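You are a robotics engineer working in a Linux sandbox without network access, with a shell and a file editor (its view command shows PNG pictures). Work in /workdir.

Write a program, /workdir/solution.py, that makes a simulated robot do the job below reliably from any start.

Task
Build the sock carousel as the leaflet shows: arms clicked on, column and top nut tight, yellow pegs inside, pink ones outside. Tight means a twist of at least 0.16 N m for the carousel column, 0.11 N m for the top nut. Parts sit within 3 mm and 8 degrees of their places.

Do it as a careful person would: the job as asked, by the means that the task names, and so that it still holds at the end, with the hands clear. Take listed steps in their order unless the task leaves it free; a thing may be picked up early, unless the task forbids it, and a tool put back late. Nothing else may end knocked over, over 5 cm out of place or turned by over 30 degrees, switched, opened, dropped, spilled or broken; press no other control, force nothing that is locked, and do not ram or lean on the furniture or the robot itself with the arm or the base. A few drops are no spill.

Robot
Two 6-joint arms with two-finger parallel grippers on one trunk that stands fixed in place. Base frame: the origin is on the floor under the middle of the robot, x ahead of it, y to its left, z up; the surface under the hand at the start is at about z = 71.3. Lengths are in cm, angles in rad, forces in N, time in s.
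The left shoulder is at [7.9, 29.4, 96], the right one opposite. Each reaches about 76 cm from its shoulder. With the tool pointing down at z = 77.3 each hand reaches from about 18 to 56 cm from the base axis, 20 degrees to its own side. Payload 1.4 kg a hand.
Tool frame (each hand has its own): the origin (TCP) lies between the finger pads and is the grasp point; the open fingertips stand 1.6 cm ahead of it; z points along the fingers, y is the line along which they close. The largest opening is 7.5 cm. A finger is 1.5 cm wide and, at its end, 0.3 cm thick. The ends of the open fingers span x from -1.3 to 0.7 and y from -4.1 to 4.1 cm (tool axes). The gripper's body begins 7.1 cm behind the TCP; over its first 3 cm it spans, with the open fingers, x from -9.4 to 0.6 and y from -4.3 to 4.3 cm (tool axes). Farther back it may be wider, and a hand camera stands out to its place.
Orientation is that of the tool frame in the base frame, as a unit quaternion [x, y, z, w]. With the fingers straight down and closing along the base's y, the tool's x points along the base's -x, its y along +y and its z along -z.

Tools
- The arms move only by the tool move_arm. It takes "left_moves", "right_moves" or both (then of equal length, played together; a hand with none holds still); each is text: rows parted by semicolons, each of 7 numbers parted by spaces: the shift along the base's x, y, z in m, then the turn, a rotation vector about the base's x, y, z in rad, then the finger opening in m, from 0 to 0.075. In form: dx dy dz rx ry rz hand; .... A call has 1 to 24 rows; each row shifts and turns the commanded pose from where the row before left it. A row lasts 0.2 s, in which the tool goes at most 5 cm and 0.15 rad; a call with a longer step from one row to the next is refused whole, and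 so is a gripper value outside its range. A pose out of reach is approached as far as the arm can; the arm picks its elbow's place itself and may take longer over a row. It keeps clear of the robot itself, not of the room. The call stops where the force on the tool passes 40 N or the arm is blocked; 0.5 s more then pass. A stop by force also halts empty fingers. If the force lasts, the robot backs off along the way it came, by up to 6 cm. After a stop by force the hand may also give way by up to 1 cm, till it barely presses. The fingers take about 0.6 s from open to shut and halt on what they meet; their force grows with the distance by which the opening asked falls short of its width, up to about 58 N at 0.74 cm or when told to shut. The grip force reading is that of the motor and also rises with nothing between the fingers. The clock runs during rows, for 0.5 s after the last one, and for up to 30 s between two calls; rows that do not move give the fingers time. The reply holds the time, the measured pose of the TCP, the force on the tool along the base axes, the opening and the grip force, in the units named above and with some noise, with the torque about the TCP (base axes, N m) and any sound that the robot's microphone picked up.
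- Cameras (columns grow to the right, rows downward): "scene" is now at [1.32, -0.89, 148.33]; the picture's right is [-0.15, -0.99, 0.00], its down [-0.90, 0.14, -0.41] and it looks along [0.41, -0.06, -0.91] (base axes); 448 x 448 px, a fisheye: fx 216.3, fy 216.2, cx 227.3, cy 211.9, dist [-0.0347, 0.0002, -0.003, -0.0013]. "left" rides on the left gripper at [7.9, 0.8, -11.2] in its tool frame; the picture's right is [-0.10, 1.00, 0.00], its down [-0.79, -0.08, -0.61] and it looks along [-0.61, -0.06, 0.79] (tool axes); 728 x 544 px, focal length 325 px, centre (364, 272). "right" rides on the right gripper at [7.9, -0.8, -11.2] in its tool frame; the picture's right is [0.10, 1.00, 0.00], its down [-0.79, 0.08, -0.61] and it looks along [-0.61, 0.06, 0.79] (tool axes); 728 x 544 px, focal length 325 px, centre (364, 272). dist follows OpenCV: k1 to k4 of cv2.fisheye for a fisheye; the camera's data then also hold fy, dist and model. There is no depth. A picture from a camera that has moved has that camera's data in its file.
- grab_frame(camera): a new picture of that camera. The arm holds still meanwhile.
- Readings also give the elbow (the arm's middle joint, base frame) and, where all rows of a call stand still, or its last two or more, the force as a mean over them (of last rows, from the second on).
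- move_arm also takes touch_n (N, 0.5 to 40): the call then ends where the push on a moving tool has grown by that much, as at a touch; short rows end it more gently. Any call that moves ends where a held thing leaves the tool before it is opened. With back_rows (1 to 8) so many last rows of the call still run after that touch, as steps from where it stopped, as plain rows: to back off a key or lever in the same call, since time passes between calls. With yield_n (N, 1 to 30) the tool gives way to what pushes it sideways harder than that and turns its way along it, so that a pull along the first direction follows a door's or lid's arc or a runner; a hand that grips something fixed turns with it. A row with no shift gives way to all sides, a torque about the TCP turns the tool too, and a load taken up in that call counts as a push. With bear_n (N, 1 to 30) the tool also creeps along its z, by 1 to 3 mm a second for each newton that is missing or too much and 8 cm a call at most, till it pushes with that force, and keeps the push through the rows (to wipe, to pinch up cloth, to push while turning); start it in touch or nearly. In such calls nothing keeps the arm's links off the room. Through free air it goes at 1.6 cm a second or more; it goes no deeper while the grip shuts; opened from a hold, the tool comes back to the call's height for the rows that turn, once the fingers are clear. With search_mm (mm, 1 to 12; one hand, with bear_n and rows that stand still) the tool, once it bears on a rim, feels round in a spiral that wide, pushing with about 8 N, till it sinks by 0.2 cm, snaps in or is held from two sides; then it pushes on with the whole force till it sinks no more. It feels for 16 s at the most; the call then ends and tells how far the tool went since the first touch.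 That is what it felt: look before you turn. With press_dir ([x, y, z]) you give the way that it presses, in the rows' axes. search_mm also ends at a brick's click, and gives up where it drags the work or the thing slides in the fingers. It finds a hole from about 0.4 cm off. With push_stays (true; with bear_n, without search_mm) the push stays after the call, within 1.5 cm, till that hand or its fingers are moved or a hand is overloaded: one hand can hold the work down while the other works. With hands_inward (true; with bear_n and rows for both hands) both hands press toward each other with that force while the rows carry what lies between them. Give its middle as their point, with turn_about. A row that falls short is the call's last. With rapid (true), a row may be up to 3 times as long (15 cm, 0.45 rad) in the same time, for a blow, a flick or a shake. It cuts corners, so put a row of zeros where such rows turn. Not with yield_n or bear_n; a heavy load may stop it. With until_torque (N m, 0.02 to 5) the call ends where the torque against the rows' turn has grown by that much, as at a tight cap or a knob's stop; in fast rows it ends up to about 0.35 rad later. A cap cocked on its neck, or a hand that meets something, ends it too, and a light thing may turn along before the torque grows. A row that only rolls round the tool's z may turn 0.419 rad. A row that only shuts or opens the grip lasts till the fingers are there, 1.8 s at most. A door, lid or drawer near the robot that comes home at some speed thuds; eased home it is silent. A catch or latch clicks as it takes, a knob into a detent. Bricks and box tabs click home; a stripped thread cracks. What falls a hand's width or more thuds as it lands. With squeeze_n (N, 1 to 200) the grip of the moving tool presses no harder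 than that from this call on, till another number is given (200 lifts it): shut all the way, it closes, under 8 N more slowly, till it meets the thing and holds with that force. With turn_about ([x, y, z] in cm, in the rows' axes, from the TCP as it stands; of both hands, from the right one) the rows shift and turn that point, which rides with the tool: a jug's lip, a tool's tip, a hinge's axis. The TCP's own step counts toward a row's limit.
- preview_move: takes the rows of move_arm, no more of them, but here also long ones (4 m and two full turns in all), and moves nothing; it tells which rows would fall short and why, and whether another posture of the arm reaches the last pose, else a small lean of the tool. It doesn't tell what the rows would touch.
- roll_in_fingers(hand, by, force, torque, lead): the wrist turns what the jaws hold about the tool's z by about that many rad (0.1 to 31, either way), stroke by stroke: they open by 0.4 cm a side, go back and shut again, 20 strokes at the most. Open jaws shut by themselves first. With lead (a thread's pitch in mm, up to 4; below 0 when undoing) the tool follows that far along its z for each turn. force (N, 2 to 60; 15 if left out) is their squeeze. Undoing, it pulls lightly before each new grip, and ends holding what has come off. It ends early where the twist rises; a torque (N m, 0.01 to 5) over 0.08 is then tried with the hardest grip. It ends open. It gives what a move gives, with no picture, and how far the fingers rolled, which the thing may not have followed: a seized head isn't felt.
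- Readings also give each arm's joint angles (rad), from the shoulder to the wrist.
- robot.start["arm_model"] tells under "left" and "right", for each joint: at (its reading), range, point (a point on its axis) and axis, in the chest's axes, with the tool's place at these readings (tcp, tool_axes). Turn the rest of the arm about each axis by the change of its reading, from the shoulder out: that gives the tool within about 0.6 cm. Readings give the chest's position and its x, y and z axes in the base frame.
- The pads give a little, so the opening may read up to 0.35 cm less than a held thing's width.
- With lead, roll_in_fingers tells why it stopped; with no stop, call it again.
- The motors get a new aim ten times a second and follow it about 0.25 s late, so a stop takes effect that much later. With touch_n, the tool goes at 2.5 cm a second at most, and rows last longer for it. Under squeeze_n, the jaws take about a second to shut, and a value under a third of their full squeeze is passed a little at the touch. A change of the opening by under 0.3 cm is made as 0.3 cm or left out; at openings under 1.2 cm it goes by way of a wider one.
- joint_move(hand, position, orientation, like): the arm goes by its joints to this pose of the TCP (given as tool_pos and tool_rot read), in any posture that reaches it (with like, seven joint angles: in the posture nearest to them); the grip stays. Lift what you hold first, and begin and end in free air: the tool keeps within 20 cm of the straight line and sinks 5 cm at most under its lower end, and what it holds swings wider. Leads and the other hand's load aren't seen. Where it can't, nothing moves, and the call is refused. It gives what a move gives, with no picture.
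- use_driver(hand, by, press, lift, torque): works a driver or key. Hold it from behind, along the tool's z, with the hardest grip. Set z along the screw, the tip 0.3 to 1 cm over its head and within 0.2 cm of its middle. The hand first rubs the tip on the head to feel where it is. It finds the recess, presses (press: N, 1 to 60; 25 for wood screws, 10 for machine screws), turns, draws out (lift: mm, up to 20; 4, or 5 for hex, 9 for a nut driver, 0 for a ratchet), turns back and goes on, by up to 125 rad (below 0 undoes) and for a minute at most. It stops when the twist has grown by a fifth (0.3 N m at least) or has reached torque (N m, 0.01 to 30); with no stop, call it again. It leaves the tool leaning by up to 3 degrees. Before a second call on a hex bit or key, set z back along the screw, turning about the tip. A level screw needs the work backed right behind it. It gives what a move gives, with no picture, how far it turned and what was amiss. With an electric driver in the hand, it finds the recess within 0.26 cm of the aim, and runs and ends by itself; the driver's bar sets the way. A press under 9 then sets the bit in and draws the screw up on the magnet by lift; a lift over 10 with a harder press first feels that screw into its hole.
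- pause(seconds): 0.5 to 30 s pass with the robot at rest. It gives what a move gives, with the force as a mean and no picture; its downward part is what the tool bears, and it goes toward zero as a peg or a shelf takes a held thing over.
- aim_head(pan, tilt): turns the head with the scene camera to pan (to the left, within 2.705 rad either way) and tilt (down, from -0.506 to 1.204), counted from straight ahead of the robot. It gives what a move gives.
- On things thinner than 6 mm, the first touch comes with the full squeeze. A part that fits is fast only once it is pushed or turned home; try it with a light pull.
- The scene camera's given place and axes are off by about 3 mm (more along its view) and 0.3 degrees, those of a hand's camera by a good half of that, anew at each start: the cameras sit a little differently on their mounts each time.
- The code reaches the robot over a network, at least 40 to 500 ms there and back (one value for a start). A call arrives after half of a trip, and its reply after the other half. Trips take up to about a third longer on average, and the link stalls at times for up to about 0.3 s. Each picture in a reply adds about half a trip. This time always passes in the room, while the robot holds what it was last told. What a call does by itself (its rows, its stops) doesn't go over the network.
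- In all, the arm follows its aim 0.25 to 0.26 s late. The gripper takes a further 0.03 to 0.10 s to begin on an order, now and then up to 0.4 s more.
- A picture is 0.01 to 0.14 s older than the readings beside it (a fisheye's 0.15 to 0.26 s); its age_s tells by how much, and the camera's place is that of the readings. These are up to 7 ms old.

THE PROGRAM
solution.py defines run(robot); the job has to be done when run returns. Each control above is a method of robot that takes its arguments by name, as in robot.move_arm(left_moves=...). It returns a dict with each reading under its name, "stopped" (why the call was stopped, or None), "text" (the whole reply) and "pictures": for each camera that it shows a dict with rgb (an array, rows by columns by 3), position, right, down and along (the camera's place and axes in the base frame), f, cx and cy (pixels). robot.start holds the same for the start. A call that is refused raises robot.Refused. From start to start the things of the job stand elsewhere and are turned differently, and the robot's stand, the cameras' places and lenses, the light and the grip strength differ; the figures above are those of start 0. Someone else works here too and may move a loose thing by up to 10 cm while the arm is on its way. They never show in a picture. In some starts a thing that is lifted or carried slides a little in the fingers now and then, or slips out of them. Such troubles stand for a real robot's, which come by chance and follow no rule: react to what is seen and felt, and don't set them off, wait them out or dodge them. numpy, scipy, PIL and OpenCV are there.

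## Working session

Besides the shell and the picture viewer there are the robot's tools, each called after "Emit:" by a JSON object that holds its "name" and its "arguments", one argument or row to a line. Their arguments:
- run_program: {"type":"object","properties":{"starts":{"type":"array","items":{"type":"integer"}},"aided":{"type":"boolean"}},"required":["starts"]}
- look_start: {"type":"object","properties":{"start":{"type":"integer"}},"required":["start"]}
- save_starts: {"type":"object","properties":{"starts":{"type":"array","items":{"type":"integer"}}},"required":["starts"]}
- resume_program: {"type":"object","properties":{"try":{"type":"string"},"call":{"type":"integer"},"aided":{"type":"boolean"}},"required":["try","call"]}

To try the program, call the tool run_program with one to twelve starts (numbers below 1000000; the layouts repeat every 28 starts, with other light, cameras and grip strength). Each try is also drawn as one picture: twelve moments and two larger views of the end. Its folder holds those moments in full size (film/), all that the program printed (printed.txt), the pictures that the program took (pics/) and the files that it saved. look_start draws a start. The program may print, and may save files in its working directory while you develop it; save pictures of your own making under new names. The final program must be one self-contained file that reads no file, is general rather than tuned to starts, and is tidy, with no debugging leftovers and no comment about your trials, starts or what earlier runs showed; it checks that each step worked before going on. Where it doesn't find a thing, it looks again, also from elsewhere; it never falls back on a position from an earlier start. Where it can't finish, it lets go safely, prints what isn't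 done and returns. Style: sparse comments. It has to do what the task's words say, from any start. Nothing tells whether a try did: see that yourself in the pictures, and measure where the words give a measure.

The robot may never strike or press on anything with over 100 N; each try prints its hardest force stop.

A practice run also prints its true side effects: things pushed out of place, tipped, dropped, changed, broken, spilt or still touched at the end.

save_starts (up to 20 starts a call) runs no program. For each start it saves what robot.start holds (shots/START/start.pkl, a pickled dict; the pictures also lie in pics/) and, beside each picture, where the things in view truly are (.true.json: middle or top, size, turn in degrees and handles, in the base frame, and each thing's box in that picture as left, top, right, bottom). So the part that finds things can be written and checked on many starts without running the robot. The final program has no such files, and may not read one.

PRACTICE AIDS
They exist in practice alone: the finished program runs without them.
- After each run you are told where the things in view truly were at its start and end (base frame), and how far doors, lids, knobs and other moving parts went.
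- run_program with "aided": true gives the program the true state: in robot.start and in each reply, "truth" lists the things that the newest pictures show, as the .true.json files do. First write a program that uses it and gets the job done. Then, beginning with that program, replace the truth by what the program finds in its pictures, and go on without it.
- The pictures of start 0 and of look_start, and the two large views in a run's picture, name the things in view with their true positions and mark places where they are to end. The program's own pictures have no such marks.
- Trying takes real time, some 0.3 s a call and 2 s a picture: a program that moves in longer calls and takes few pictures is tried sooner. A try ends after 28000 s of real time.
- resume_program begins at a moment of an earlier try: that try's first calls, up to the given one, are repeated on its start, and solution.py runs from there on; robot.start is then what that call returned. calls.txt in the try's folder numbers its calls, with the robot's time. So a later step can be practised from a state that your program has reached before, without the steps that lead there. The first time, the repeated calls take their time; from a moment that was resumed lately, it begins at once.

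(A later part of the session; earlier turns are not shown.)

```bash
cd /workdir && cat dev/src/g_job.py
```

```text
# ---------------------------------------------------------------- the job

def tool_pose(at, facing, tilt=0.0, roll=0.0):
    """Fingers down, leaning their tips by tilt toward the heading facing, and rolled about themselves."""
    return pose(at) @ about(Z, facing) @ about(Y, PI - tilt) @ about(Z, roll)


PARKED = np.array([-1.2, -0.15, 1.8, 1.49, 0, 0])


class Workplace:
    def __init__(self, robot):
        self.robot, self.random = robot, np.random.default_rng(1)
        self.hands = [Hand(robot, name) for name in ('left', 'right')]
        self.carousel, self.tight, self.doubt = None, set(), 0
        for hand in self.hands:
            hand.anchor()
            hand.swing(np.r_[hand.aim[0], PARKED[1:]], self.parking(hand))
        robot.aim_head(pan=-0.15, tilt=0.95)
        self.room = Room(self.overview())
        self.ground = Heights.ground(self.room, self.hands)
        self.map = Map(self.room, self.hands)

    def overview(self):
        plan = plan_view(self.robot.grab_frame(camera='scene')['pictures']['scene'])
        plan.view = View(None, None, None, plan.camera)
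        return plan

    def loose(self, kind):
        return kind.count - (self.carousel.count(kind) if self.carousel else 0)

    @staticmethod
    def parking(hand):
        return PARKED * [hand.side, 1, 1, 1, 1, 1]

    def heights(self, *without):
        bodies = [(part.kind.shape, part.frame) for part in self.map.parts if part not in without]
        return Heights(self.ground, bodies + (self.carousel.bodies() if self.carousel else []))

    @staticmethod
    def route(hand, goal, points, heights, margin):
        """Stops on a free way to goal: straight if it can be, else over higher or drawn-in postures."""
        def clear(a, b):
            path = hand.paced(a, b, 1.5)
            need = np.full(len(path), margin)
            need[:4], need[-4:] = min(margin, ends.get(id(a), margin)), min(margin, ends.get(id(b), margin))
            return (heights.arm_clearance(hand, path, points) >= np.maximum(need, MARGINS[0])).all()

        def above(joints):
            lifted = [hand.joints_for(shifted(hand.tool(joints), rise * Z)) for rise in (4, 9, 15)]
            raised = [joints - [0, bend, 0, 0, 0, 0] for bend in (0.15, 0.35)]
            drawn = [np.r_[joints[0], lift, 1.55, 1.3, 0, joints[5]] for lift in (0.1, -0.3)]
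            return [joints] + [stop for stop in lifted + raised + drawn if hand.leeway(stop) > 0.02 and clear(joints, stop)]
        start = hand.joints.copy()
        ends = {id(joints): float(heights.arm_clearance(hand, joints[None], points)[0]) for joints in (start, goal)}
        if clear(start, goal):
            return [goal]
        pairs = [(a, b) for b in above(goal) for a in above(start)]
        for a, b in sorted(pairs, key=lambda ab: length(ab[0] - start) + length(ab[0] - ab[1]) + length(ab[1] - goal)):
            if clear(a, b):
                return [stop for stop in (a, b) if stop is not start and stop is not goal] + [goal]
        return None

    def park(self, hands):
        for hand in hands:
            if np.abs(hand.aim - self.parking(hand)).max() > 0.15:
                self.go(hand, self.parking(hand))
            hand.anchored = False

    def travel(self, hand, goal, opening=None):
        self.park([other for other in self.hands if other is not hand])
        self.go(hand, goal, opening)

    def go(self, hand, goal, opening=None):
        if hand.leeway(goal) < -0.02:
            raise Trouble('the %s arm does not reach so far' % hand.name)
        if not hand.anchored:
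            hand.anchor()
        hand.leads, heights, points = hand.usual_leads, self.heights(), hand.points()
        if opening is not None:
            points = hand_points(min(opening, WIDE))
            swept = np.vstack([hand_points(width) for width in np.linspace(hand.width, min(opening, WIDE), 6)])
            for _ in range(3):
                if heights.clearance(carry(hand.here, swept)) < 0.6:
                    hand.slide(shifted(hand.here, 2.5 * Z))
        stops = next(filter(None, (self.route(hand, goal, points, heights, margin) for margin in (2.0, 1.0, 0.6))), None)
        if not stops:
            raise NoWay('no free way for the %s arm' % hand.name)
        if not hand.swing(*stops, opening=opening):
            raise Trouble('the %s arm was stopped: %s' % (hand.name, hand.reply['stopped']))

    def take_in(self, picture, slack):
        scene = picture.covered(self.carousel.pieces() if self.carousel else [], 0.2)
        blocks = detect(scene, self.room, slack, [BLOCK], [])
        known = [block for block in blocks if block.score > 0.7] or self.map.sure(BLOCK) * (slack < 1)
        behind = scene.covered([(BLOCK.shape, block.frame) for block in known], 0)
        kinds = [kind for kind in KINDS[:-1] if self.loose(kind)]
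        strays = [kind for kind in kinds if slack < 1
                  and sum(part.merit > 0.75 and not part.perched for part in self.map.of(kind)) < self.loose(kind)]
        self.map.absorb(scene, detect(behind, self.room, slack, kinds, strays) + blocks, slack)
        self.map.adjust()
        self.map.prune(self.loose)
        return scene

    def scan(self, hand):
        known = sum(view.arm is hand and len(view.notes) > 1 for view in self.map.views)
        return self.take_in(hand.look(), 1.0 if known < 2 else 0.6 if known < 5 else 0.25)

    def look_from(self, hand, joints):
        try:
            self.travel(hand, joints)
        except NoWay:
            return
        self.scan(hand)

    def viewpoints(self, hand, spots, weights, size):
        """Free postures that look toward these spots, and which of the spots each one shows."""
        rng = self.random
        aims = rng.choice(spots, size, p=weights / weights.sum()) + rng.normal(size=(size, 3)) * [4, 4, 0]
        tools = (tool_pose(aims, heading(aims - hand.shoulder[:3, 3]), rng.uniform(-0.15, 0.95, size))
                 @ about(X, rng.normal(0, 0.25, size)) @ about(Z, rng.uniform(-1.7, 1.7, size))
                 @ pose(np.outer(rng.uniform(11, 20, size), -Z)))
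        joints = hand.joints_for(tools)
        joints = joints[(hand.leeway(joints) > 0.06) & (tools[:, 2, 3] > TABLE + 10)]
        joints = joints[self.heights().arm_clearance(hand, joints + [0, 0.06, 0, 0, 0, 0], hand_points(WIDE)) >= 2]
        local = carry(inverse(hand.camera(joints, 0.0, hand.errors)), spots)
        across, down = (local[..., k] / np.maximum(local[..., 2], 0.1) for k in (0, 1))
        return joints, (np.abs(across) < 0.9) & (down > -0.7) & (down < -0.05) & (local[..., 2] < 33)

    def survey(self, hand, count):
        """Looks at the table from varied postures, chosen to show many parts and to tell the arm's errors apart."""
        looks = np.array([part.looks for part in self.map.parts], float)
        joints, shows = self.viewpoints(hand, np.array([part.middle for part in self.map.parts]), 1 + 0 * looks, 1500)
        trials = hand.errors + np.vstack([np.zeros(len(ERROR_SPREAD)), np.diag(ERROR_SPREAD) * 1e-3])
        cameras = hand.camera(joints[:, None], 0.0, trials)
        slopes = gap(cameras[:, 1:], cameras[:, :1]) * 1e3 * [1, 1, 1, 25, 25, 25] / 0.15
        slopes *= (np.minimum(shows.sum(1), 4)[:, None, None] / 4) ** 2
        known, chosen = np.eye(len(ERROR_SPREAD)), []
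        for _ in range(count):
            gain = np.linalg.slogdet(np.eye(6) + np.swapaxes(slopes, 1, 2) @ np.linalg.inv(known) @ slopes)[1]
            best = np.argmax(gain + shows @ (1.5 / (1 + looks) ** 2))
            known, looks = known + slopes[best] @ slopes[best].T, looks + shows[best]
            chosen.append(best)
        for step in range(count):
            best = min(chosen, key=lambda k: -shows[k].sum() if step < 2 else length(joints[k] - hand.aim))
            chosen.remove(best)
            self.look_from(hand, joints[best])

    def search(self, kind, count, looks):
        """Looks round the table until so many parts of this kind are known, first where the head sees their colour."""
        if len(self.map.sure(kind)) >= count:
            return True
        self.park(self.hands)
        plan = self.take_in(self.overview(), 0.3)
        plan = plan.covered([(part.kind.shape, part.frame) for part in self.map.parts if part.looks and part.merit > 0.5], 0.7)
        spots = box_points((10, -85, TABLE + 1), (85, 45, TABLE + 1), 2.5)
        spots = spots[self.room.holds(spots, 0.5)]
        colour = cv2.blur(np.float32(plan.masks[kind.colour] & plan.free & ~plan.draw(LEAFLET, self.room.leaflet)), (17, 17))
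        weights = 0.004 + colour[plan.index(spots)]
        for hand in self.hands:
            weights += 0.03 * np.exp(-(length((spots - hand.last_held)[:, :2]) / 12) ** 2)
        for _ in range(looks):
            options = [(hand, *view) for hand in self.hands for view in zip(*self.viewpoints(hand, spots, weights, 300))]
            hand, joints, shows = max(options, key=lambda option: option[2] @ weights)
            self.look_from(hand, joints)
            weights[shows] *= 0.35
            trace('search', kind.name, len(self.map.sure(kind)), count)
            if len(self.map.sure(kind)) >= count:
                return True
        return False

    @staticmethod
    def access(hand, frames, grips, heights, picking, rise=4.0):
        """For each grip, the cost of the best of these part poses (inf if none can be served), and that pose."""
        tools = (frames[:, None] @ grips.frames).reshape(-1, 4, 4)
        ways = -6 * tools[:, :3, 2] if picking else np.tile(rise * Z, (len(tools), 1))
        joints = hand.joints_for(shifted(tools[:, None], ways[:, None] * np.array([[0], [0.25], [0.6], [1]])))
        leeway = hand.leeway(joints).min(1).reshape(len(frames), -1)
        joints = joints.reshape(*leeway.shape, 4, 6)
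        guess = 0.04 / np.maximum(leeway, 1e-3) + 0.1 * np.nan_to_num(joints[..., 0, 4:] ** 2).sum(-1)
        guess[leeway < 0.015] = np.inf
        if picking:
            guess += 2.5 * (heights.clearance(carry(tools, SIGHT_LINES)) == 0).reshape(guess.shape)
        costs = np.full(len(grips.widths), np.inf)
        chosen = np.zeros(len(costs), int)
        for k, opening in enumerate(grips.openings(1.8 if picking else 1.1)):
            points = hand_points(opening)
            order = np.argsort(guess[:, k])[:np.isfinite(guess[:, k]).sum()]
            order = order[heights.clearance(carry(tools.reshape(*leeway.shape, 4, 4)[order, k], points)) > 0]
            for batch in np.array_split(order, len(order) // 6 + 1):
                if len(batch) and guess[batch[0], k] + 0.15 < costs[k]:
                    room = heights.arm_clearance(hand, joints[batch, k], points).min(1)
                    total = np.where(room > 0, guess[batch, k] + 0.3 / (room + 0.05), np.inf)
                    if total.min() < costs[k]:
                        costs[k], chosen[k] = total.min(), batch[total.argmin()]
        return costs, frames[chosen]

    def free_spots(self, heights, radius):
        """Places on the table with room round them, those in easy reach of both arms first."""
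        room = cv2.distanceTransform(np.uint8(heights.top <= TABLE), cv2.DIST_L2, 5)[::5, ::5] * heights.STEP
        spots = np.c_[np.argwhere(room > -1) * 5 * heights.STEP + heights.CORNER, np.full(room.size, TABLE)]
        reach = np.array([length((spots - hand.shoulder[:3, 3])[:, :2]) for hand in self.hands])
        score = np.minimum(room.ravel(), radius + 4) - 0.2 * np.abs(reach.min(0) - 36) - 0.1 * reach.max(0)
        score -= 0.5 * np.maximum(0, 28 - spots[:, 0])
        score[(room.ravel() < radius + 0.5) | (reach.min(0) > 56) | ~self.room.holds(spots, radius + 1.5)] = -np.inf
        chosen = []
        while np.isfinite(score.max()) and len(chosen) < 14:
            chosen.append(spots[score.argmax()])
            score[length(spots - chosen[-1]) < 5] = -np.inf
        return chosen

    def stages(self, kind, source, heights):
        """Poses in which a part from source can be set down on the way: standing, or lying as it does."""
        here = point(source, kind.shape.middle)
        rests = [rest for rest, _, _ in kind.rests if rest[2, 2] > 0.9 or abs(rest[2, :3] @ source[2, :3]) > 0.7]
        spots = self.free_spots(heights, 2.5) + [here] * bool(self.room.holds(here, 3))
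        shape = cloud(kind.shape, 0.8)
        for spot in spots:
            for rest in rests:
                upright = rest[2, 2] > 0.9
                for yaw in yaws(1 if upright and kind in (COLUMN, HUB, NUT) else 12, 2 * PI)[:6 if upright and kind.fold == 2 else 12]:
                    frame = lying_at(kind, rest, yaw, spot)
                    points = carry(frame, shape)
                    if heights.clearance(points + 0.2 * Z) >= 1 and self.room.holds(points, 1.5).all():
                        yield frame

    def pick_costs(self, hand, part, grips, heights):
        """Like access; a standing peg or a lying column may also be gripped askew, since the pads turn it true."""
        sources, levels = variants(part.kind, part.frame), np.round(point(grips.frames, 0.9 * Z)[:, 2]) * (part.kind is COLUMN)
        costs, chosen = self.access(hand, sources, grips, heights, True)
        fees = (1.5, 4) * (part.kind in PEGS.values()) if part.upright else (5, 7) * (part.kind is COLUMN)
        for (turn, fee), level in product(zip((0.35, 0.55), fees), set(levels)):
            if (costs + grips.costs).min() > fee + 1:
                rows, pivot = np.flatnonzero(levels == level), point(part.frame, level * Z)
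                frames = np.vstack([pose(pivot, side * turn * Z) @ pose(-pivot) @ sources for side in (-1, 1)])
                askew, turned = self.access(hand, frames, grips[rows], heights, True)
                better = askew + fee < costs[rows]
                costs[rows[better]], chosen[rows[better]] = askew[better] + fee, turned[better]
        return costs, chosen

    def direct(self, part, ends, heights):
        """The moves that take a part straight to one of the ends, which are moves without a source."""
        for hand in self.hands:
            own = [end for end in ends if end.hand is hand]
            if own:
                grips = sum((end.grip for end in own[1:]), own[0].grip)
                for end, cost, source in zip(own, *self.pick_costs(hand, part, grips, heights)):
                    if np.isfinite(cost):
                        yield replace(end, cost=end.cost + cost, part=part, source=source)

    def holds_on(self, part, heights):
        """For each hand, the best grips that it can take on a part where it lies, with their costs and sources."""
        grips = PEG_CARRIES if part.kind in PEGS.values() and part.upright else sum(SPARE_GRIPS[part.kind], GRIPS[part.kind])
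        for hand in self.hands:
            costs, sources = self.pick_costs(hand, part, grips, heights)
            order = np.argsort(costs + grips.costs)[:min(10, np.isfinite(costs).sum())]
            if len(order):
                yield hand, grips[order], (costs + grips.costs)[order], sources[order]

    def detours(self, part, onward):
        """Moves that set a part down elsewhere; onward gives the cost of going on from a pose."""
        kind, heights = part.kind, self.heights(part)
        holds = list(self.holds_on(part, heights))
        stages = list(self.stages(kind, part.frame, heights)) if holds else []
        moves, fee = [], DETOUR - 0.3 + 3 * (kind in PEGS.values())
        for index in self.random.permutation(len(stages))[:150]:
            options = []
            for hand, grips, costs, sources in holds:
                down, targets = self.access(hand, variants(kind, stages[index]), grips, heights, False)
                k = np.argmin(costs + 2 * down)
                options.append(Move(fee + costs[k] + 2 * down[k], part, hand, grips[[k]], sources[k], targets[k]))
            move = min(options, key=lambda option: option.cost)
            if np.isfinite(move.cost):
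                moves.append(replace(move, cost=move.cost + onward(move.target)))
            if sum(move.cost < FAR for move in moves) >= 10:
                break
        return moves

    def remoteness(self, place):
        return abs(min(length((place - hand.shoulder[:3, 3])[:2]) for hand in self.hands) - 42)

    def drags(self, part, heights):
        """Moves that slide a part over the table with the shut fingertips; a peg is laid down by that."""
        if part.kind not in HANDLES or not part.upright or part.perched:
            return
        body, points = carry(part.frame, cloud(part.kind.shape, 0.8)) + 0.2 * Z, hand_points(0)
        ways = outward(yaws(18, 2 * PI))[:, None] * np.arange(1, 13)[:, None]
        swept = body + ways[:, :, None]
        free = (heights.clearance(swept) >= np.minimum(0.1 * np.arange(1, 13), 0.6)) & self.room.holds(swept, 0).all(-1)
        for hand, handle in product(self.hands, HANDLES[part.kind]):
            grips = handle.grips
            for spot in carry(part.frame, handle.spots):
                behind = ways[:, 0] @ unit((part.middle - spot) * (X + Y))
                rows = np.flatnonzero(free[:, 2] & (behind > (0.9 if handle.hooks else -2)))
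                if not len(rows) or length((spot - hand.shoulder[:3, 3])[:2]) > 79:
                    continue
                costs, sources = self.access(hand, pose(spot) @ about(Z, yaws(24, 2 * PI)), grips, heights, False)
                for k in np.argsort(costs + grips.costs)[:min(2, np.isfinite(costs).sum())]:
                    joints = hand.joints_for(shifted(sources[k] @ grips.frames[k], ways[rows] - 0.4 * handle.hooks * Z))
                    room = np.minimum.accumulate(heights.arm_clearance(hand, joints, points) * free[rows], 1)
                    for row, step in np.argwhere(room > 0):
                        if step + 1 in handle.spans:
                            cost = handle.cost + costs[k] + grips.costs[k] + 0.3 / (room[row, step] + 0.05)
                            cost += (1 - handle.share) * (3 - behind[rows[row]] + self.random.random())
                            target = shifted(sources[k], ways[rows[row], step])
                            yield Move(cost, part, hand, grips[[k]], sources[k], target, handle=handle)

    def shifts(self, part, onward):
        """The most promising drags, with the cost of going on."""
        best = {}
        for move in sorted(self.drags(part, self.heights(part)), key=lambda option: -option.cost):
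            best[tuple(np.round(move.way, 1))] = move
        moves = sorted(best.values(), key=lambda move: move.cost + 0.3 * self.remoteness(part.middle + move.way))
        return [replace(move, cost=move.cost + onward(shifted(part.frame, move.way))) for move in moves[:24]]

    def outlook(self, part):
        """A function that tells how hard the part is to grip in a pose, once all is gone but the finished carousel."""
        heights = Heights(self.ground, [(ENVELOPE, self.carousel.frame)] + [(BLOCK.shape, block.frame) for block in self.map.of(BLOCK)])
        return lambda frame: min((costs[0] for _, _, costs, _ in self.holds_on(replace(part, frame=frame), heights)), default=FAR)

    def clearings(self, part):
        """Moves that take a neighbour out of the way of a part that no hand can get at."""
        def is_free(*gone):
            heights = self.heights(part, *gone)
            return any(self.holds_on(part, heights)) or any(
                self.remoteness(part.middle + move.way) < self.remoteness(part.middle) - 2 for move in self.drags(part, heights))
        blockers = [other for other in self.map.parts if other is not part and other.kind in GRIPS
                    and length(other.middle - part.middle) < 24]
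        if not is_free(*blockers):
            return []
        for other in sorted(blockers, key=lambda other: -length(other.middle - part.middle)):
            if is_free(*(rest for rest in blockers if rest is not other)):
                blockers.remove(other)
        moves = []
        for other in blockers:
            outlook = self.outlook(other)
            moves += self.detours(other, lambda frame: outlook(frame) + max(0, 22 - length(frame[:3, 3] - part.middle)))
        return moves


DETOUR, SPIN, FAR = 2.0, 1.2, 30.0
ENVELOPE = Shape().solid(ring(11.3, 0), ring(11.3, 15))
```

```bash
cd /workdir && cat dev/src/e_space.py dev/src/f_hand.py
```

```text
# ---------------------------------------------------------------- free space

def skin(solid, sides, spacing):
    """Points over the side faces of a lofted solid."""
    levels, points = solid.reshape(-1, sides, 3), []
    for low, high in zip(levels, levels[1:]):
        for outline in np.linspace(low, high, int(np.ceil(abs(high[0, 2] - low[0, 2]) / spacing)) + 1):
            for a, b in zip(outline, np.roll(outline, -1, 0)):
                points.append(np.linspace(a, b, int(np.ceil(length(b - a) / spacing)), endpoint=False))
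    points = np.vstack(points)
    return points[np.unique(np.round(points / (0.4 * spacing)), axis=0, return_index=True)[1]]


def cloud(shape, spacing):
    return np.vstack([skin(solid, (solid[:, 2] == solid[0, 2]).sum(), spacing) for solid in shape.solids])


def box_points(low, high, spacing):
    ticks = [np.linspace(a, b, int(np.ceil((b - a) / spacing)) + 1) for a, b in zip(low, high)]
    points = np.stack(np.meshgrid(*ticks), -1).reshape(-1, 3)
    return points[((points == low) | (points == high)).any(1)]


FINGER_POINTS = {side: np.vstack([skin(solid, 4, spacing) for solid, spacing in zip(finger.solids, (0.6, 0.8, 1.1, 1.6))])
                 for side, finger in FINGERS.items()}
BODY_POINTS = np.vstack([box_points((-10.3, -5, -8.6), (0.6, 5, -5.9), 1.7),
                         carry(pose([8.6, 0, -12], -0.66 * Y), box_points((-1.25, -2.1, -1.25), (1.25, 2.1, 1.25), 1.4)),
                         np.linspace((-1, 0, -13), (7, 0, -12), 6),
                         *[ring(3.2, z, 8) - 4.4 * X for z in (-11, -14, -17)]])
MOTOR_POINTS = box_points((-10.5, -3.2, -4.5), (3.2, 3.2, 2.3), 3.5)
SIGHT_LINES = np.linspace([(7.9, 0, -17), (7.9, 0, -13.6)], (1.5, 0, -2), 14).reshape(-1, 3)
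BALL = 4 * np.array([X, -X, Y, -Y, -Z])
WIDE = 7.5
TRUNK = np.array([16.2, 43.5, 86.5])
MARGINS = (0.1, 0.3, 0.6, 1.0, 2.0)


def hand_points(opening, load=None):
    fingers = [points + side * opening / 2 * Y for side, points in FINGER_POINTS.items()]
    return np.vstack(fingers + [BODY_POINTS] + ([] if load is None else [load]))


class Heights:
    """The height of whatever stands on each spot, widened by each of MARGINS."""
    STEP, CORNER, SIZE = 0.2, np.array([-20.0, -95.0]), (600, 900)

    def __init__(self, ground, bodies=()):
        self.top = ground.copy()
        for shape, frame in bodies:
            for solid in shape.solids:
                points = carry(frame, solid)
                cells = (points[:, :2] - self.CORNER) / self.STEP
                low = np.floor(cells.min(0)).astype(int).clip(0, np.array(self.SIZE) - 1)
                patch = self.top[low[0]:int(cells[:, 0].max()) + 2, low[1]:int(cells[:, 1].max()) + 2]
                mask = np.zeros(patch.shape, np.uint8)
                if mask.size:
                    cv2.fillConvexPoly(mask, cv2.convexHull(np.int32((cells - low)[:, ::-1] * 16)), 1, cv2.LINE_8, 4)
                    patch[mask > 0] = np.maximum(patch[mask > 0], points[:, 2].max())
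        self.layers = np.array([cv2.dilate(self.top, cv2.getStructuringElement(
            cv2.MORPH_ELLIPSE, (2 * int(margin / self.STEP + 0.1) + 1,) * 2)) for margin in MARGINS])

    @classmethod
    def ground(cls, room, arms):
        spots = np.dstack(np.meshgrid(*map(np.arange, cls.SIZE), indexing='ij')) * cls.STEP + cls.CORNER
        table, sheet = ((spots - frame[:2, 3]) @ frame[:2, :2] for frame in (room.table, room.leaflet))
        top = np.where((table[..., 0] < room.low[0] - 8) | (table[..., 1] > room.high[1] + 2), TABLE + 5, TABLE)
        leaning = (sheet[..., 0] > -0.4) & (sheet[..., 1] > -LEAFLET_HALF - 0.5)
        slope = TABLE + np.minimum(0.7 + LEAFLET_TOP / LEAFLET_DEPTH * sheet[..., 0], 30)
        top[leaning] = np.maximum(top, slope)[leaning]
        top[(table[..., 0] > room.high[0] - 0.5) | (table[..., 1] < room.low[1] + 0.5)] = 250
        top[(np.abs(spots) < TRUNK[:2]).all(-1)] = TRUNK[2]
        for arm in arms:
            top[length(spots - arm.shoulder[:2, 3]) < 6] = 100
        top[length(spots) < 7] = 250
        return np.float32(top)

    def clearance(self, points):
        """The largest of MARGINS by which a set of points keeps clear, or 0; over the last two axes."""
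        cells = np.round((points[..., :2] - self.CORNER) / self.STEP).astype(int).clip(0, np.array(self.SIZE) - 1)
        index, best = cells[..., 0] * self.SIZE[1] + cells[..., 1], np.zeros(points.shape[:-2])
        for margin, layer in zip(MARGINS, self.layers):
            top = layer.ravel()[index]
            need = np.where(top > TABLE, margin, min(margin, 0.1))
            best[(points[..., 2] > top + need).all(-1)] = margin
        return best

    def arm_clearance(self, arm, joints, points):
        """Like clearance, for a whole arm. The robot also refuses poses that meet its trunk by its own reckoning."""
        links, allowed = arm.links(np.nan_to_num(joints)), arm.leeway(joints) > 0
        limbs = [carry(links[3], BALL)] + [point(links[2], share * FOREARM * Z)[..., None, :] + BALL for share in (0.4, 0.7)]
        every = np.concatenate([carry(links[-1], points), carry(links[4], MOTOR_POINTS)] + limbs, -2)
        if (links[-1][..., 0, 3] < 34).any():
            allowed &= (np.abs(carry(arm.read_tool(np.nan_to_num(joints)), points)) > TRUNK + 0.3).any(-1).all(-1)
        return self.clearance(every) * allowed


# ---------------------------------------------------------------- ways to hold a part

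@dataclass
class Grips:
    """Tool poses in a part's frame, with the width held and the lean away from straight above."""
    frames: np.ndarray
    widths: np.ndarray
    leans: np.ndarray
    costs: np.ndarray

    def __getitem__(self, index):
        return Grips(self.frames[index], self.widths[index], self.leans[index], self.costs[index])

    def __add__(self, other):
        return Grips(*map(np.concatenate, zip(vars(self).values(), vars(other).values())))

    def openings(self, play):
        return np.minimum(self.widths + play * (self.widths > 0), WIDE)


def pinches(place, width, leans, floor=-9.0, pad=(-0.2, 0, 0.7), turn=0.0, cost=0.0):
    """Grips that put a spot of the pads on place; the fingertips stay above floor."""
    leans = np.radians(leans)
    frames = pose(place, turn * Z) @ about(Y, PI - leans) @ pose(-np.array(pad))
    frames[:, 2, 3] += np.maximum(0, floor - carry(frames, FINGERS[1].solids[0])[..., 2].min(1))
    return Grips(frames, np.full(len(leans), width), leans, cost + 0.5 * leans ** 2)


def touches(leans, rolls):
    """Grips that put the lowest spot of the shut fingertips on the origin."""
    leans, rolls = np.radians(list(product(leans, rolls))).T
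    frames = about(Y, PI - leans) @ about(Z, rolls)
    tips = carry(frames, oblong(0.57, 0.3, 1.6, -0.13))
    share = np.exp(-20 * tips[..., 2:])
    frames[:, :3, 3] = -(share * tips).sum(1) / share.sum(1)
    return Grips(frames, 0 * leans, leans, 0.5 * leans ** 2)


def head_pinches(leans, turn):
    """Fingertip grips on the head of a peg that lies on either of its sides; with no turn they point toward its tip."""
    grips = []
    for (rest, _, _), width in zip(PEG_RESTS[1:], (1.98, 1.38)):
        frame = shifted(lying_at(PEGS['pink'], rest, 0, np.zeros(3)), -TABLE * Z)
        grips.append(pinches(point(frame, 4.65 * Z), width, leans, 0.2, TIPS, heading(-frame[:3, 2]) + turn))
        grips[-1].frames = inverse(frame) @ grips[-1].frames
    return grips[0] + grips[1]


def variants(kind, frame):
    """The poses that are the same to a gripper."""
    return frame @ about(Z, yaws(1 if kind is ARM else 2 if kind in PEGS.values() else 36, 2 * PI))


FLAT_LEANS = [-30, -15, 0, 10, 20, 30, 40, 46, 52, 57]
STEEP_LEANS = [-90, -75, -60, -50, -40, -30, -15, 0, 10, 20, 30, 40, 50, 60, 68, 75, 90]
TIPS = (-0.1, 0, 1.2)
PEG_GRIPS = (pinches((0, 0, 4.8), 1.38, STEEP_LEANS[5:-3], PEG_NECK + 0.35)
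             + pinches((0, 0, 4.8), 1.98, STEEP_LEANS[5:-3], PEG_NECK + 0.35, turn=PI / 2, cost=2.5))
PEG_GRIPS.costs += np.minimum(4 * (PEG_GRIPS.leans - 0.25) ** 2, 2.5)
GRIPS = {COLUMN: (pinches((0, 0, 7.0), 2.85, [0], pad=(0, 0, 0.8))
                  + pinches((0, 0, 5.5), 2.85, [lean for lean in STEEP_LEANS if abs(lean) > 25], pad=(-0.4, 0, 0.6))),
         HUB: pinches((0, 0, 0.5), 5.8, FLAT_LEANS, 0.2),
         NUT: pinches((0, 0, 1.0), 2.85, FLAT_LEANS, 0.5),
         ARM: (pinches((PIN_HOLE + 0.2, 0, 0.5), 1.8, FLAT_LEANS, 0.2)
               + pinches((PIN_HOLE + 0.8, 0, 0.5), 1.8, FLAT_LEANS, 0.2, turn=PI, cost=0.9)),
         **dict.fromkeys(PEGS.values(), PEG_GRIPS)}
# further grips that only serve to move a part about on the table
RAISING = head_pinches([42, 47, 52, 57], 0) + head_pinches([-32, -27], PI)
CROSS_LEANS = [side * lean for side in (-1, 1) for lean in (50, 70, 90, 110, 130)]
SPARE_GRIPS = {COLUMN: [pinches((0, 0, 4.5), 2.85, [-130, -115, -102, 102, 115, 130], pad=(-0.4, 0, 0.6))]
               + [pinches((0, 0, z), 2.85, CROSS_LEANS, pad=TIPS, cost=0.7) for z in (2.2, 4.5, 6.8)],
               HUB: [pinches((-0.9, 0, 0.7), 5.65, FLAT_LEANS[-4:], 0.2, TIPS, cost=0.7)],
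               NUT: [pinches((-0.3, 0, 1.5), 2.75, FLAT_LEANS[-6:] + [62], 0.5, TIPS, cost=0.7)],
               ARM: [pinches((x, 0, 0.5), 1.8, FLAT_LEANS[1::2], 0.2, turn=turn) for x in (-1.5, 1, 3.8) for turn in (0, PI)]
               + [pinches((4.3 * side, 0, 0.6), 1.8, FLAT_LEANS[-4:], 0.2, TIPS, PI * (side > 0), 0.7) for side in (-1, 1)],
               **dict.fromkeys(PEGS.values(), [RAISING, head_pinches([0, 25], 0), head_pinches([0, 25, 47], PI)])}
PEG_CARRIES = sum((pinches((0, 0, 4.95), width, [59, 63, 66], PEG_NECK, TIPS, turn, 1 + turn / 2)
                   for width, turn in ((1.38, 0), (1.98, PI / 2))), replace(PEG_GRIPS, costs=0.3 * PEG_GRIPS.costs))
TOUCHES = touches([0], [0]) + touches([15, 30, 40, 46, 52], [0, -60, 60])
LONG_TOUCHES = TOUCHES + touches([46, 52, 57], [-90, 90])
FLAT_TOUCHES = LONG_TOUCHES + touches([65, 72, 79], [-90, -60, 60, 90])
STRADDLES = pinches((2, 0, 0.2), 2.4, [-15, 0, 15, 30, 45]) + pinches((2, 0, 0.2), 2.4, [-15, 0, 15, 30, 45], turn=PI)


@dataclass
class Handle:
    """Where and how the shut fingertips drag a part, by how much at most, and the share of their way that it follows."""
    spots: np.ndarray
    grips: Grips
    spans: tuple
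    share: float = 1.0
    push: float = 2.5
    hooks: bool = False
    cost: float = 3.0


HANDLES = {HUB: [Handle(np.array([HUB_TOP * Z]), TOUCHES, (3, 6, 9, 12)), Handle(ring(0.9, HUB_TOP + 0.3, 6), LONG_TOUCHES, (3,), 0.6)],
           NUT: [Handle(ring(2.0, NUT_TOP - 0.4, 12), LONG_TOUCHES, (3, 6), push=0.8, hooks=True),
                 Handle(ring(0.7, NUT_TOP, 8), LONG_TOUCHES, (3,), 0.4)],
           ARM: [Handle(np.outer(list(PEG_HOLES.values()), X) + ARM_TOP * Z, TOUCHES, (3, 6, 9, 12))],
           **dict.fromkeys(PEGS.values(), [Handle(np.array([PEG_TOP * Z]), FLAT_TOUCHES, (6,), push=1.5, cost=15)])}


@dataclass
class Move:
    """Carrying a part with one grip from source to target; index is its slot, unless it is only set down again."""
    cost: float
    part: Part
    hand: 'Hand'
    grip: Grips
    source: np.ndarray
    target: np.ndarray
    index: int = None
    spin: float = 0.0
    handle: Handle = None

    @property
    def way(self):
        return self.handle.share * (self.target - self.source)[:3, 3]


# ---------------------------------------------------------------- moving a hand

FRICTION = np.array([0.0075, 0.019, 0.011, 0.0095, 0.0125, 0.0125])
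STIFFNESS = np.array([70, 70, 60, 10, 10, 10])
PLAY = np.array([0.003, 0.003, 0.002, 0.002, 0.003, 0.003])
SCATTER = np.array([0.0018, 0.004, 0.0035, 0.003, 0.002, 0.0015])
JOINT_SETS = np.array(list(np.ndindex((2,) * 6)))[1:]


def jacobian(joints):
    """How each joint moves the tool, in cm and rad."""
    frames = chain(joints)
    axes = np.stack([frame[..., :3, :3] @ axis for frame, axis in zip(frames, AXES)], -2)
    arms = np.stack([frames[-1][..., :3, 3] - frame[..., :3, 3] for frame in frames[:-1]], -2)
    return np.swapaxes(np.concatenate([np.cross(axes, arms), axes], -1), -1, -2)


def bend(joints, force):
    """The lead with which the soft joints make the tool press with this force."""
    return np.asarray(force) / 100 @ jacobian(joints)[..., :3, :] / STIFFNESS


@dataclass
class Load:
    """A part in the fingers; seat is its pose in the tool frame, taken is that pose as of the pick or the last slip."""
    kind: Kind
    seat: np.ndarray
    taken: np.ndarray
    width: float
    move: Move

    @property
    def points(self):
        return carry(self.seat, cloud(self.kind.shape, 0.8))


class Hand(Linkage):
    """One arm in motion. Its joints stop short of their aim, so the aim runs ahead by a lead for each direction."""

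    def __init__(self, robot, name):
        super().__init__(name, robot.start)
        self.robot, self.told, self.anchored, self.heard = robot, WIDE, False, ''
        self.reading, self.gears = np.zeros(6), np.zeros(6)
        self.load, self.last_held = None, np.full(3, -100.0)
        self.note(robot.start)
        self.aim = self.reading
        self.leads = self.usual_leads = np.array([-FRICTION, FRICTION])

    def note(self, reply):
        self.reply = reply
        self.heard += str(reply.get('heard') or '')
        self.read(self.from_reading(reply[self.name + '_joint angles']), read_pose(reply, self.name))
        self.width = reply[self.name + '_gripper_width']
        self.force = np.array(reply.get(self.name + '_mean force', reply[self.name + '_wrist_force']))
        self.torque = np.array(reply[self.name + '_torque'])
        if self.load:
            self.last_held = self.here[:3, 3]

    def read(self, joints, tool):
        """Joins the rounded readings of the joints and of the tool, and follows the play in the gears."""
        scale = np.array([1 / 0.006] * 3 + [1 / 0.0006] * 3)
        rows = np.vstack([jacobian(joints) * scale[:, None], np.eye(6) / 0.0006])
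        joints = joints + np.linalg.lstsq(rows, np.r_[gap(tool, self.read_tool(joints)) * scale, np.zeros(6)], None)[0]
        self.gears, self.reading = (self.gears + (joints - self.reading) / PLAY).clip(-1, 1), joints

    @property
    def joints(self):
        return self.reading + self.errors[24:] * self.gears

    @property
    def here(self):
        return self.tool(self.joints)

    def look(self):
        shot = self.robot.grab_frame(camera=self.name)['pictures'][self.name]
        self.read(self.reading, camera_pose(shot) @ inverse(self.mount))
        return self.develop(shot)

    def develop(self, shot):
        camera = self.here @ self.lens()
        grey = shot['rgb'][470:530, 280:460].reshape(-1, 3).mean(0)
        picture = Picture(shot['rgb'], camera, shot['f'], (shot['cx'] - 0.5, shot['cy'] - 0.5), grey)
        picture.view = View(self, self.reading, self.gears, camera)
        picture.cover_hand(self.here, self.width)
        return picture

    def send(self, aims, opening=None, **options):
        """Plays the aims as rows; tells whether all of them ran."""
        self.told = self.told if opening is None else min(opening, WIDE)
        while len(aims):
            stops = np.vstack([self.aim, aims])
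            tools = self.read_tool(stops)
            steps = gap(tools[1:], tools[:-1]) / (3 if options.get('rapid') else 1)
            counts = np.maximum(length(steps[:, :3]) / 4.5, length(steps[:, 3:]) / 0.14).astype(int) + 2
            aims = np.vstack([np.linspace(a, b, count)[1:] for a, b, count in zip(stops, stops[1:], counts)])
            batch, aims = np.vstack([self.aim, aims[:24]]), aims[24:]
            tools = self.read_tool(batch)
            rows = gap(tools[1:], tools[:-1]) * [0.01, 0.01, 0.01, 1, 1, 1]
            text = '; '.join(' '.join('%.6f' % value for value in (*row, self.told / 100)) for row in rows)
            self.aim = batch[-1]
            self.note(self.robot.move_arm(**{self.name + '_moves': text}, **options))
            if self.reply['stopped']:
                self.aim, self.anchored = self.reading, False
                return False
            if 'out of reach' in self.reply['text']:
                self.anchor()
        return True

    def lead_along(self, path, slack=0.0015):
        aims, aim, at = [], self.joints + (self.aim - self.joints).clip(*self.leads), self.joints
        for stop in path:
            moves = np.abs(stop - at) > slack
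            aim = np.where(moves, stop + np.where(stop > at, self.leads[1], self.leads[0]), aim)
            at = np.where(moves, stop, at)
            aims.append(aim)
        return np.array(aims)

    def follow(self, path, push=0.0, opening=None, way=-Z, **options):
        """Takes the tool along a path of joints, pressing along way with push; the fingers move first."""
        aims = np.clip(self.lead_along(path) + bend(path, push * way), self.low, self.high)
        if opening is not None and abs(min(opening, WIDE) - self.told) > 0.05:
            aims = np.vstack([self.aim, aims])
        return self.send(aims, opening, **options)

    def paced(self, start, end, pace):
        tools = self.read_tool(np.linspace(start, end, 9))
        steps = gap(tools[1:], tools[:-1])
        count = 8 * max(length(steps[:, :3]).max() / pace, length(steps[:, 3:]).max() / (0.03 * pace + 0.005))
        return np.linspace(start, end, int(count) + 2)[1:]

    def swing(self, *stops, pace=4.0, **options):
        stops = [self.joints, *stops]
        return self.follow(np.vstack([self.paced(a, b, pace) for a, b in zip(stops, stops[1:])]), **options)

    def line(self, target, pace):
        """Joints that take the tool straight toward target, as far as the arm reaches."""
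        start = self.tool(self.joints)
        step = gap(target, start)
        count = int(max(length(step[:3]) / pace, length(step[3:]) / 0.12)) + 1
        path = self.joints_for(nudge(start, np.outer(np.arange(count + 1) / count, step)))
        path = path[np.cumprod(self.leeway(path) > -0.02) > 0]
        return path[1:] if len(path) > 1 else self.joints[None]

    def slide(self, target, pace=1.5, **options):
        return self.follow(self.line(target, pace), **options)

    def stay(self, rows, opening=None, **options):
        return self.send(np.tile(self.aim, (rows, 1)), opening, **options)

    def relax(self):
        """Takes the strain off the joints, so that nothing springs when the fingers open."""
        self.send(np.tile(self.joints + self.leads.mean(0), (2, 1)))

    def step_to(self, goal, least=0.0015):
        """A short step in free air, from which the leads are learnt. No aim stays where its joint is about to slip."""
        start, goal = self.joints, goal.clip(self.low + FRICTION, self.high - FRICTION)
        aims = self.lead_along(np.vstack([self.paced(start, goal, 0.8), goal, goal]), least)
        rest = goal + (aims[-1] - goal).clip(*(self.leads + np.outer([0.4, -0.4], FRICTION)))
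        if not self.send(np.vstack([aims, rest]).clip(self.low, self.high)):
            raise Trouble('the %s hand has met something' % self.name)
        if 'out of reach' not in self.reply['text']:
            leads = self.leads + 0.6 * (goal - self.joints).clip(-0.01, 0.01) * (np.outer([-1, 1], goal - start) > least)
            self.leads = leads.clip(np.outer([-2, 0], FRICTION) - 0.008, np.outer([0, 2], FRICTION) + 0.008)
            self.usual_leads = 0.88 * self.usual_leads + 0.12 * self.leads

    def settle(self, target, within=0.1, tries=4):
        goal = self.line(target, 2.0)[-1]
        for _ in range(tries):
            miss = gap(self.tool(goal), self.here)
            if length(miss[:3]) + 4 * length(miss[3:]) > within + 0.02:
                self.step_to(goal)

    def slopes(self, tip):
        """How each joint moves a frame that rides on the tool."""
        return lever(self.here[:3, :3] @ tip[:3, 3]) @ both(self.base(self.errors)[:3, :3]) @ jacobian(self.joints)

    def miss(self, tip, rim, hover, weights):
        """How far tip is from hovering over rim so that the shoulder alone lowers it in, weighted along rim's axes."""
        way = self.slopes(tip)[:3, 1] / self.slopes(tip)[2, 1]
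        weight = weights @ both(rim[:3, :3]).T
        weight[:, 2] -= weight[:, :2] @ way[:2] * bool(hover)
        return weight @ gap(shifted(rim, hover * way), self.here @ tip), weight @ self.slopes(tip)

    def trim(self, *aim, tries=4):
        """Takes out the miss with those joints that do it most exactly."""
        for _ in range(tries):
            miss, slopes = self.miss(*aim)
            if length(miss) < 0.8:
                break
            steps = np.linalg.pinv(slopes * JOINT_SETS[:, None]) @ miss
            left = ((steps @ slopes.T - miss) ** 2).sum(1) + JOINT_SETS @ (length(slopes.T) * SCATTER) ** 2
            self.step_to(self.joints + steps[left.argmin()], 1e-4)

    def dip(self, tip, depth):
        """Lowers tip by the shoulder alone."""
        self.follow(self.joints - np.outer([0.5, 1, 1], depth / self.slopes(tip)[2, 1] * np.eye(6)[1]))

    def points(self):
        return hand_points(self.width, self.load and self.load.points)

    def holds(self):
        return bool(self.load) and -0.5 < self.width - self.load.width < 0.35

    def check_load(self):
        if not self.holds():
            raise Trouble('the %s is not held properly' % self.load.kind.name)

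    def anchor(self):
        """Makes the aim known again after the robot has moved it by itself."""
        tool = self.read_tool(self.reading)
        self.aim, self.anchored = self.reading, False
        with suppress(self.robot.Refused):
            self.note(self.robot.joint_move(hand=self.name, position=list(tool[:3, 3]), like=list(self.to_reading(self.aim)),
                                            orientation=list(Rotation.from_matrix(tool[:3, :3]).as_quat())))
            self.anchored = True
```

```bash
cd /workdir && sed -n 1,260p dev/src/c_vision.py
```

```text
# ---------------------------------------------------------------- pictures

def finger_shape(side):
    def level(back, front, thickness, z):
        return oblong((front - back) / 2, thickness / 2, z, (front + back) / 2, side * thickness / 2)
    return (Shape().solid(level(-2.2, 0.6, 0.6, 0), level(-0.7, 0.45, 0.3, 1.6))
            .solid(level(-4.0, 0.65, 1.3, -2), level(-2.2, 0.6, 0.6, 0))
            .solid(level(-6.3, 0.7, 2.6, -4), level(-4.0, 0.65, 1.3, -2))
            .solid(level(-10, 0.7, 2.6, -8), level(-10, 0.7, 2.6, -5.3), level(-6.3, 0.7, 2.6, -4)))


FINGERS = {side: finger_shape(side) for side in (-1, 1)}
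PALM = Shape().solid(oblong(5.5, 5, -12, -4.8), oblong(5.5, 5, -5.7, -4.8))


def camera_pose(shot):
    frame = pose(shot['position'])
    u, _, v = np.linalg.svd(np.array([shot['right'], shot['down'], shot['along']]).T)
    frame[:3, :3] = u @ v
    return frame


def grow(mask, pixels):
    size = 2 * abs(int(pixels)) + 1
    kernel = cv2.getStructuringElement(cv2.MORPH_ELLIPSE, (size, size))
    return (cv2.dilate if pixels > 0 else cv2.erode)(mask.astype(np.uint8), kernel) > 0


TINTS = {'yellow': (0.75, 0.75, -1.5), 'pink': (1.5, -1.5, 0)}


class Picture:
    """A pinhole picture with its colour masks. clear lies outside the outlines of all its covers; free also has what
    shows in front of them by its other colour; props is where a known part is seen."""

    def __init__(self, rgb, camera, focal, centre, grey):
        self.rgb, self.camera, self.focal, self.centre = rgb.astype(np.float32), camera, focal, np.array(centre)
        self.size = np.array(rgb.shape[1::-1])
        smooth = cv2.GaussianBlur(self.rgb, (0, 0), 0.8) * (grey.mean() / grey) + 3
        red, blue = np.log(smooth[..., 0] / smooth[..., 1]), np.log(smooth[..., 2] / smooth[..., 1])
        light = smooth.mean(2)
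        table = (red < -0.1) & (red > -0.33) & (blue > 0.03)
        self.light = np.median(light[table]) if table.mean() > 0.02 else 2 * grey.mean()
        self.masks = {'table': table, 'teal': red < -0.42, 'pink': (red > 0.17) & (blue > 0.02),
                      'yellow': (blue < -0.3) & (blue + 2.2 * red < -0.2),
                      'wood': (red > 0.12) & (blue < -0.18) & (blue + 2.2 * red > -0.2),
                      'white': (np.abs(red) < 0.085) & (np.abs(blue) < 0.09) & (light > 0.8 * self.light)}
        self.free = self.clear = np.ones(table.shape, bool)
        self.props = ~self.free
        self.covers, self.view, self.gamma = [], None, 2.7

    @property
    def eye(self):
        return self.camera[:3, 3]

    def project(self, points):
        local = (points - self.eye) @ self.camera[:3, :3]
        return local[..., :2] / np.maximum(local[..., 2:], 0.5) * self.focal + self.centre

    def index(self, points):
        pixels = np.round(self.project(points)).astype(int).clip(0, self.size - 1)
        return pixels[..., 1], pixels[..., 0]

    def depth(self, points):
        return (points - self.eye) @ self.camera[:3, 2]

    def cast(self, pixel, height):
        ray = self.camera[:3, :3] @ np.r_[(pixel - self.centre) / self.focal, 1]
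        return self.eye + ray * (height - self.eye[2]) / min(ray[2], -1e-3)

    def shows(self, points, skip=None):
        pixels = self.project(points)
        shown = ((pixels >= 4) & (pixels < self.size - 4)).all(-1) & (self.depth(points) > 2)
        doubtful = np.flatnonzero(shown)[~self.clear[tuple(pixels[shown].astype(int).T[::-1])]]
        for shape, frame, margin in self.covers:
            if len(doubtful) and shape is not skip:
                back = inverse(frame)
                shown[doubtful] &= ~shape.hides(carry(back, points[doubtful]), point(back, self.eye), margin)
        return shown

    def draw(self, shape, frame, corner=(0, 0), size=None, scale=1.0, holes=False):
        """The outline of a shape, filled, in a window of the picture."""
        mask = np.zeros(tuple(self.size if size is None else size)[::-1], np.uint8)

        def fill(points, value):
            pixels = (self.project(carry(frame, points)) - corner + 0.5) * scale - 0.5
            cv2.fillConvexPoly(mask, cv2.convexHull(np.int32(pixels.clip(-5000, 5000) * 16)), value, cv2.LINE_8, 4)
        for solid in shape.solids:
            fill(solid, 1)
        for rim, facing in shape.holes if holes else ():
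            if (self.eye - point(frame, rim[0])) @ frame[:3, :3] @ facing > 0:
                fill(rim, 0)
        return mask > 0

    def window(self, shape, frame, margin):
        pixels = self.project(carry(frame, shape.corners)).clip(-300, self.size + 300)
        corner = np.floor(pixels.min(0) - margin).astype(int)
        return corner, np.ceil(pixels.max(0) + margin).astype(int) - corner

    def cover(self, shape, frame, margin):
        outside = ~grow(self.draw(shape, frame), 1.5 + abs(margin) * self.focal / 10)
        self.covers, self.clear = self.covers + [(shape, frame, margin)], self.clear & outside
        for colour in ('yellow', 'pink', 'teal', 'white'):
            if shape.colour not in (None, colour):
                outside = outside | self.masks[colour]
        self.free, self.props = self.free & outside, self.props | ~outside if shape.colour else self.props

    def covered(self, bodies, margin):
        twin = copy.copy(self)
        for shape, frame in bodies:
            twin.cover(shape, frame, margin)
        return twin

    def tinted(self, colour):
        """For the pegs' colours, a twin that shows how much there is of it rather than light and shade."""
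        twin = copy.copy(self)
        if colour in TINTS:
            twin.rgb, twin.gamma = np.dstack([self.rgb @ np.float32(TINTS[colour])] * 3), 1
        return twin

    def cover_hand(self, tool, opening):
        self.cover(PALM, tool, 0.2)
        for side, finger in FINGERS.items():
            self.cover(finger, tool @ pose(side * opening / 2 * Y), 0.13)


def crop(image, corner, size):
    return cv2.warpAffine(image.astype(np.float32), np.float32([[1, 0, -corner[0]], [0, 1, -corner[1]]]),
                          (int(size[0]), int(size[1])), flags=cv2.INTER_NEAREST)


def find_edges(picture, pixels, normals, reach):
    """Distance along each normal to the nearest strong edge, and its strength. Blur is even only in linear light."""
    steps = np.arange(-reach - 2, reach + 2.01, 0.5)
    along = np.c_[-normals[:, 1], normals[:, 0]]
    profile = 0
    for side in (-1, 0, 1):
        at = np.float32(pixels[:, None] + steps[:, None] * normals[:, None] + side * along[:, None])
        profile = profile + cv2.remap(picture.rgb, at[..., 0], at[..., 1], cv2.INTER_LINEAR) / 3
    rise, steps = length(profile[:, 4:] - profile[:, :-4]) * 95 / picture.light, steps[2:-2]
    peak = np.zeros_like(rise)
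    peak[:, 1:-1] = (rise[:, 1:-1] >= rise[:, :-2]) & (rise[:, 1:-1] > rise[:, 2:])
    best = (rise * peak * np.exp(-0.8 * (steps / reach) ** 2)).argmax(1).clip(1, len(steps) - 2)
    rows, linear = np.arange(len(best)), profile ** picture.gamma
    a, b, c = (length(linear[rows, best + k + 4] - linear[rows, best + k]) for k in (-1, 0, 1))
    return steps[best] + (0.25 * (a - c) / np.minimum(a - 2 * b + c, -1e-6)).clip(-0.8, 0.8), (rise * peak)[rows, best]


def edge_rows(picture, shape, frame, reach):
    """For each visible edge point: its miss in pixels, how a nudge of the shape moves it, strength and share."""
    eye = point(inverse(frame), picture.eye)
    points, directions, share = shape.edges(eye, 4 * length(eye - shape.middle) / picture.focal)
    points, directions = carry(frame, points), directions @ frame[:3, :3].T
    keep = picture.shows(points, shape)
    if keep.sum() < 6:
        return np.zeros(0), np.zeros((0, 6)), np.zeros(0), np.zeros(0)
    points, directions = points[keep], directions[keep]
    pixels = picture.project(points)
    along = unit(picture.project(points + 1e-3 * directions) - pixels)
    normals = np.c_[-along[:, 1], along[:, 0]]
    miss, strength = find_edges(picture, pixels, normals, reach)
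    slope = np.c_[normals * picture.focal, -(normals * (pixels - picture.centre)).sum(1)]
    slope = slope / picture.depth(points)[:, None] @ picture.camera[:3, :3].T
    return miss, np.c_[slope, np.cross(points - frame[:3, 3], slope)], strength, share[keep]


def stiffness(spread, axes=np.eye(3)):
    return both(axes) @ np.diag(1.0 / np.square(spread)) @ both(axes).T


@dataclass
class Fit:
    """frame with the information and pull of the edges about it, and the share of edges that were met."""
    frame: np.ndarray
    information: np.ndarray
    pull: np.ndarray
    met: float
    count: float


def fit(pictures, shape, start, prior, centre=None, reaches=(5, 4, 3, 2, 2)):
    """Moves a shape from start until its edges lie on those of the pictures; prior holds it to centre."""
    frame, centre = start, start if centre is None else centre
    for reach in reaches:
        miss, rows, strength, share = map(np.concatenate, zip(*(edge_rows(p, shape, frame, reach) for p in pictures)))
        step, rest = np.zeros(6), miss
        for _ in range(4):
            weight = share * np.minimum(strength / 25, 1) ** 2 / (1 + (3 * rest / reach) ** 2) ** 2
            information, pull = rows.T @ (rows * weight[:, None]), rows.T @ (weight * miss)
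            step = np.linalg.solve(information + prior, pull + prior @ gap(centre, frame))
            rest = miss - rows @ step
        frame = nudge(frame, step)
    met = (share * (np.abs(rest) < 0.9) * np.minimum(strength / 15, 1)).sum() / (share.sum() + 1)
    return Fit(frame, information, pull - information @ step, met, share.sum())


def agreement(picture, shape, frame, reach):
    """How well the shape's edges, as they stand, lie on edges of the picture."""
    miss, _, strength, share = edge_rows(picture, shape, frame, reach)
    return (share * np.tanh(strength / 15) * np.exp(-2 * (miss / reach) ** 2)).sum() / (share.sum() + 10)


def coverage(picture, kind, frame):
    """Shares of the outline that are in view and of the right colour, and of its border that is so too or is known ground."""
    if picture.depth(carry(frame, kind.shape.corners)).min() < 2:
        return 0, 0, 0, 0
    corner, size = picture.window(kind.shape, frame, 8)
    body = picture.draw(kind.shape, frame, corner, size)
    core = grow(picture.draw(kind.shape, frame, corner, size, holes=True), -1)
    border = grow(body, 5) & ~grow(body, 2)
    free, colour, table, props = (crop(mask, corner, size) > 0 for mask in
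                                  (picture.free, picture.masks[kind.colour], picture.masks['table'], picture.props))

    def share(mask, region):
        return (mask & region).sum() / (region.sum() + 1e-3)
    return share(free, body), share(colour, core & free), share(colour, border & free), share(table | props, border & (free | props))


def match_outline(picture, kind, frames, evidence, reach):
    """Slides each pose's outline over the evidence; gives the best score and shift in pixels for each."""
    middle = picture.project(point(frames[0], kind.shape.middle))
    extent = max(np.abs(picture.project(carry(frame, kind.shape.corners)) - middle).max() for frame in frames[::2])
    scale = min(1.0, 30 / extent)
    half, reach = int(extent * scale) + 5, int(reach * scale) + 2
    corner = middle + 0.5 - (half + reach) / scale
    warp = np.float32([[scale, 0, (0.5 - corner[0]) * scale - 0.5], [0, scale, (0.5 - corner[1]) * scale - 0.5]])
    patch = cv2.warpAffine(evidence, warp, (2 * (half + reach),) * 2)
    found = []
    for frame in frames:
        body = picture.draw(kind.shape, frame, corner + reach / scale, (2 * half, 2 * half), scale, holes=True)
        border = grow(body, 3) & ~body
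        template = np.float32(body / (body.sum() + 1) - border / (border.sum() + 1))
        _, score, _, best = cv2.minMaxLoc(cv2.matchTemplate(patch, template, cv2.TM_CCORR))
        found.append((score, (np.array(best) - reach) / scale))
    return found


def snap(picture, kind, frame, reach):
    """Slides a pose sideways by up to reach, until its outline covers the part's colour."""
    colour, table = (picture.masks[name] & picture.free for name in (kind.colour, 'table'))
    middle = point(frame, kind.shape.middle)
    if picture.depth(carry(frame, kind.shape.corners)).min() < 2:
        return frame
    (score, shift), = match_outline(picture, kind, [frame], np.float32(colour + 0.45 * ~(colour | table)),
                                    reach * picture.focal / picture.depth(middle))
    return shifted(frame, picture.cast(picture.project(middle) + shift, middle[2]) - middle) if score > 0.4 else frame


@dataclass
class Sighting:
    kind: Kind
    frame: np.ndarray
    fit: Fit
    score: float
    seen: float
    vote: float
    perched: bool
    part: 'Part' = None
```

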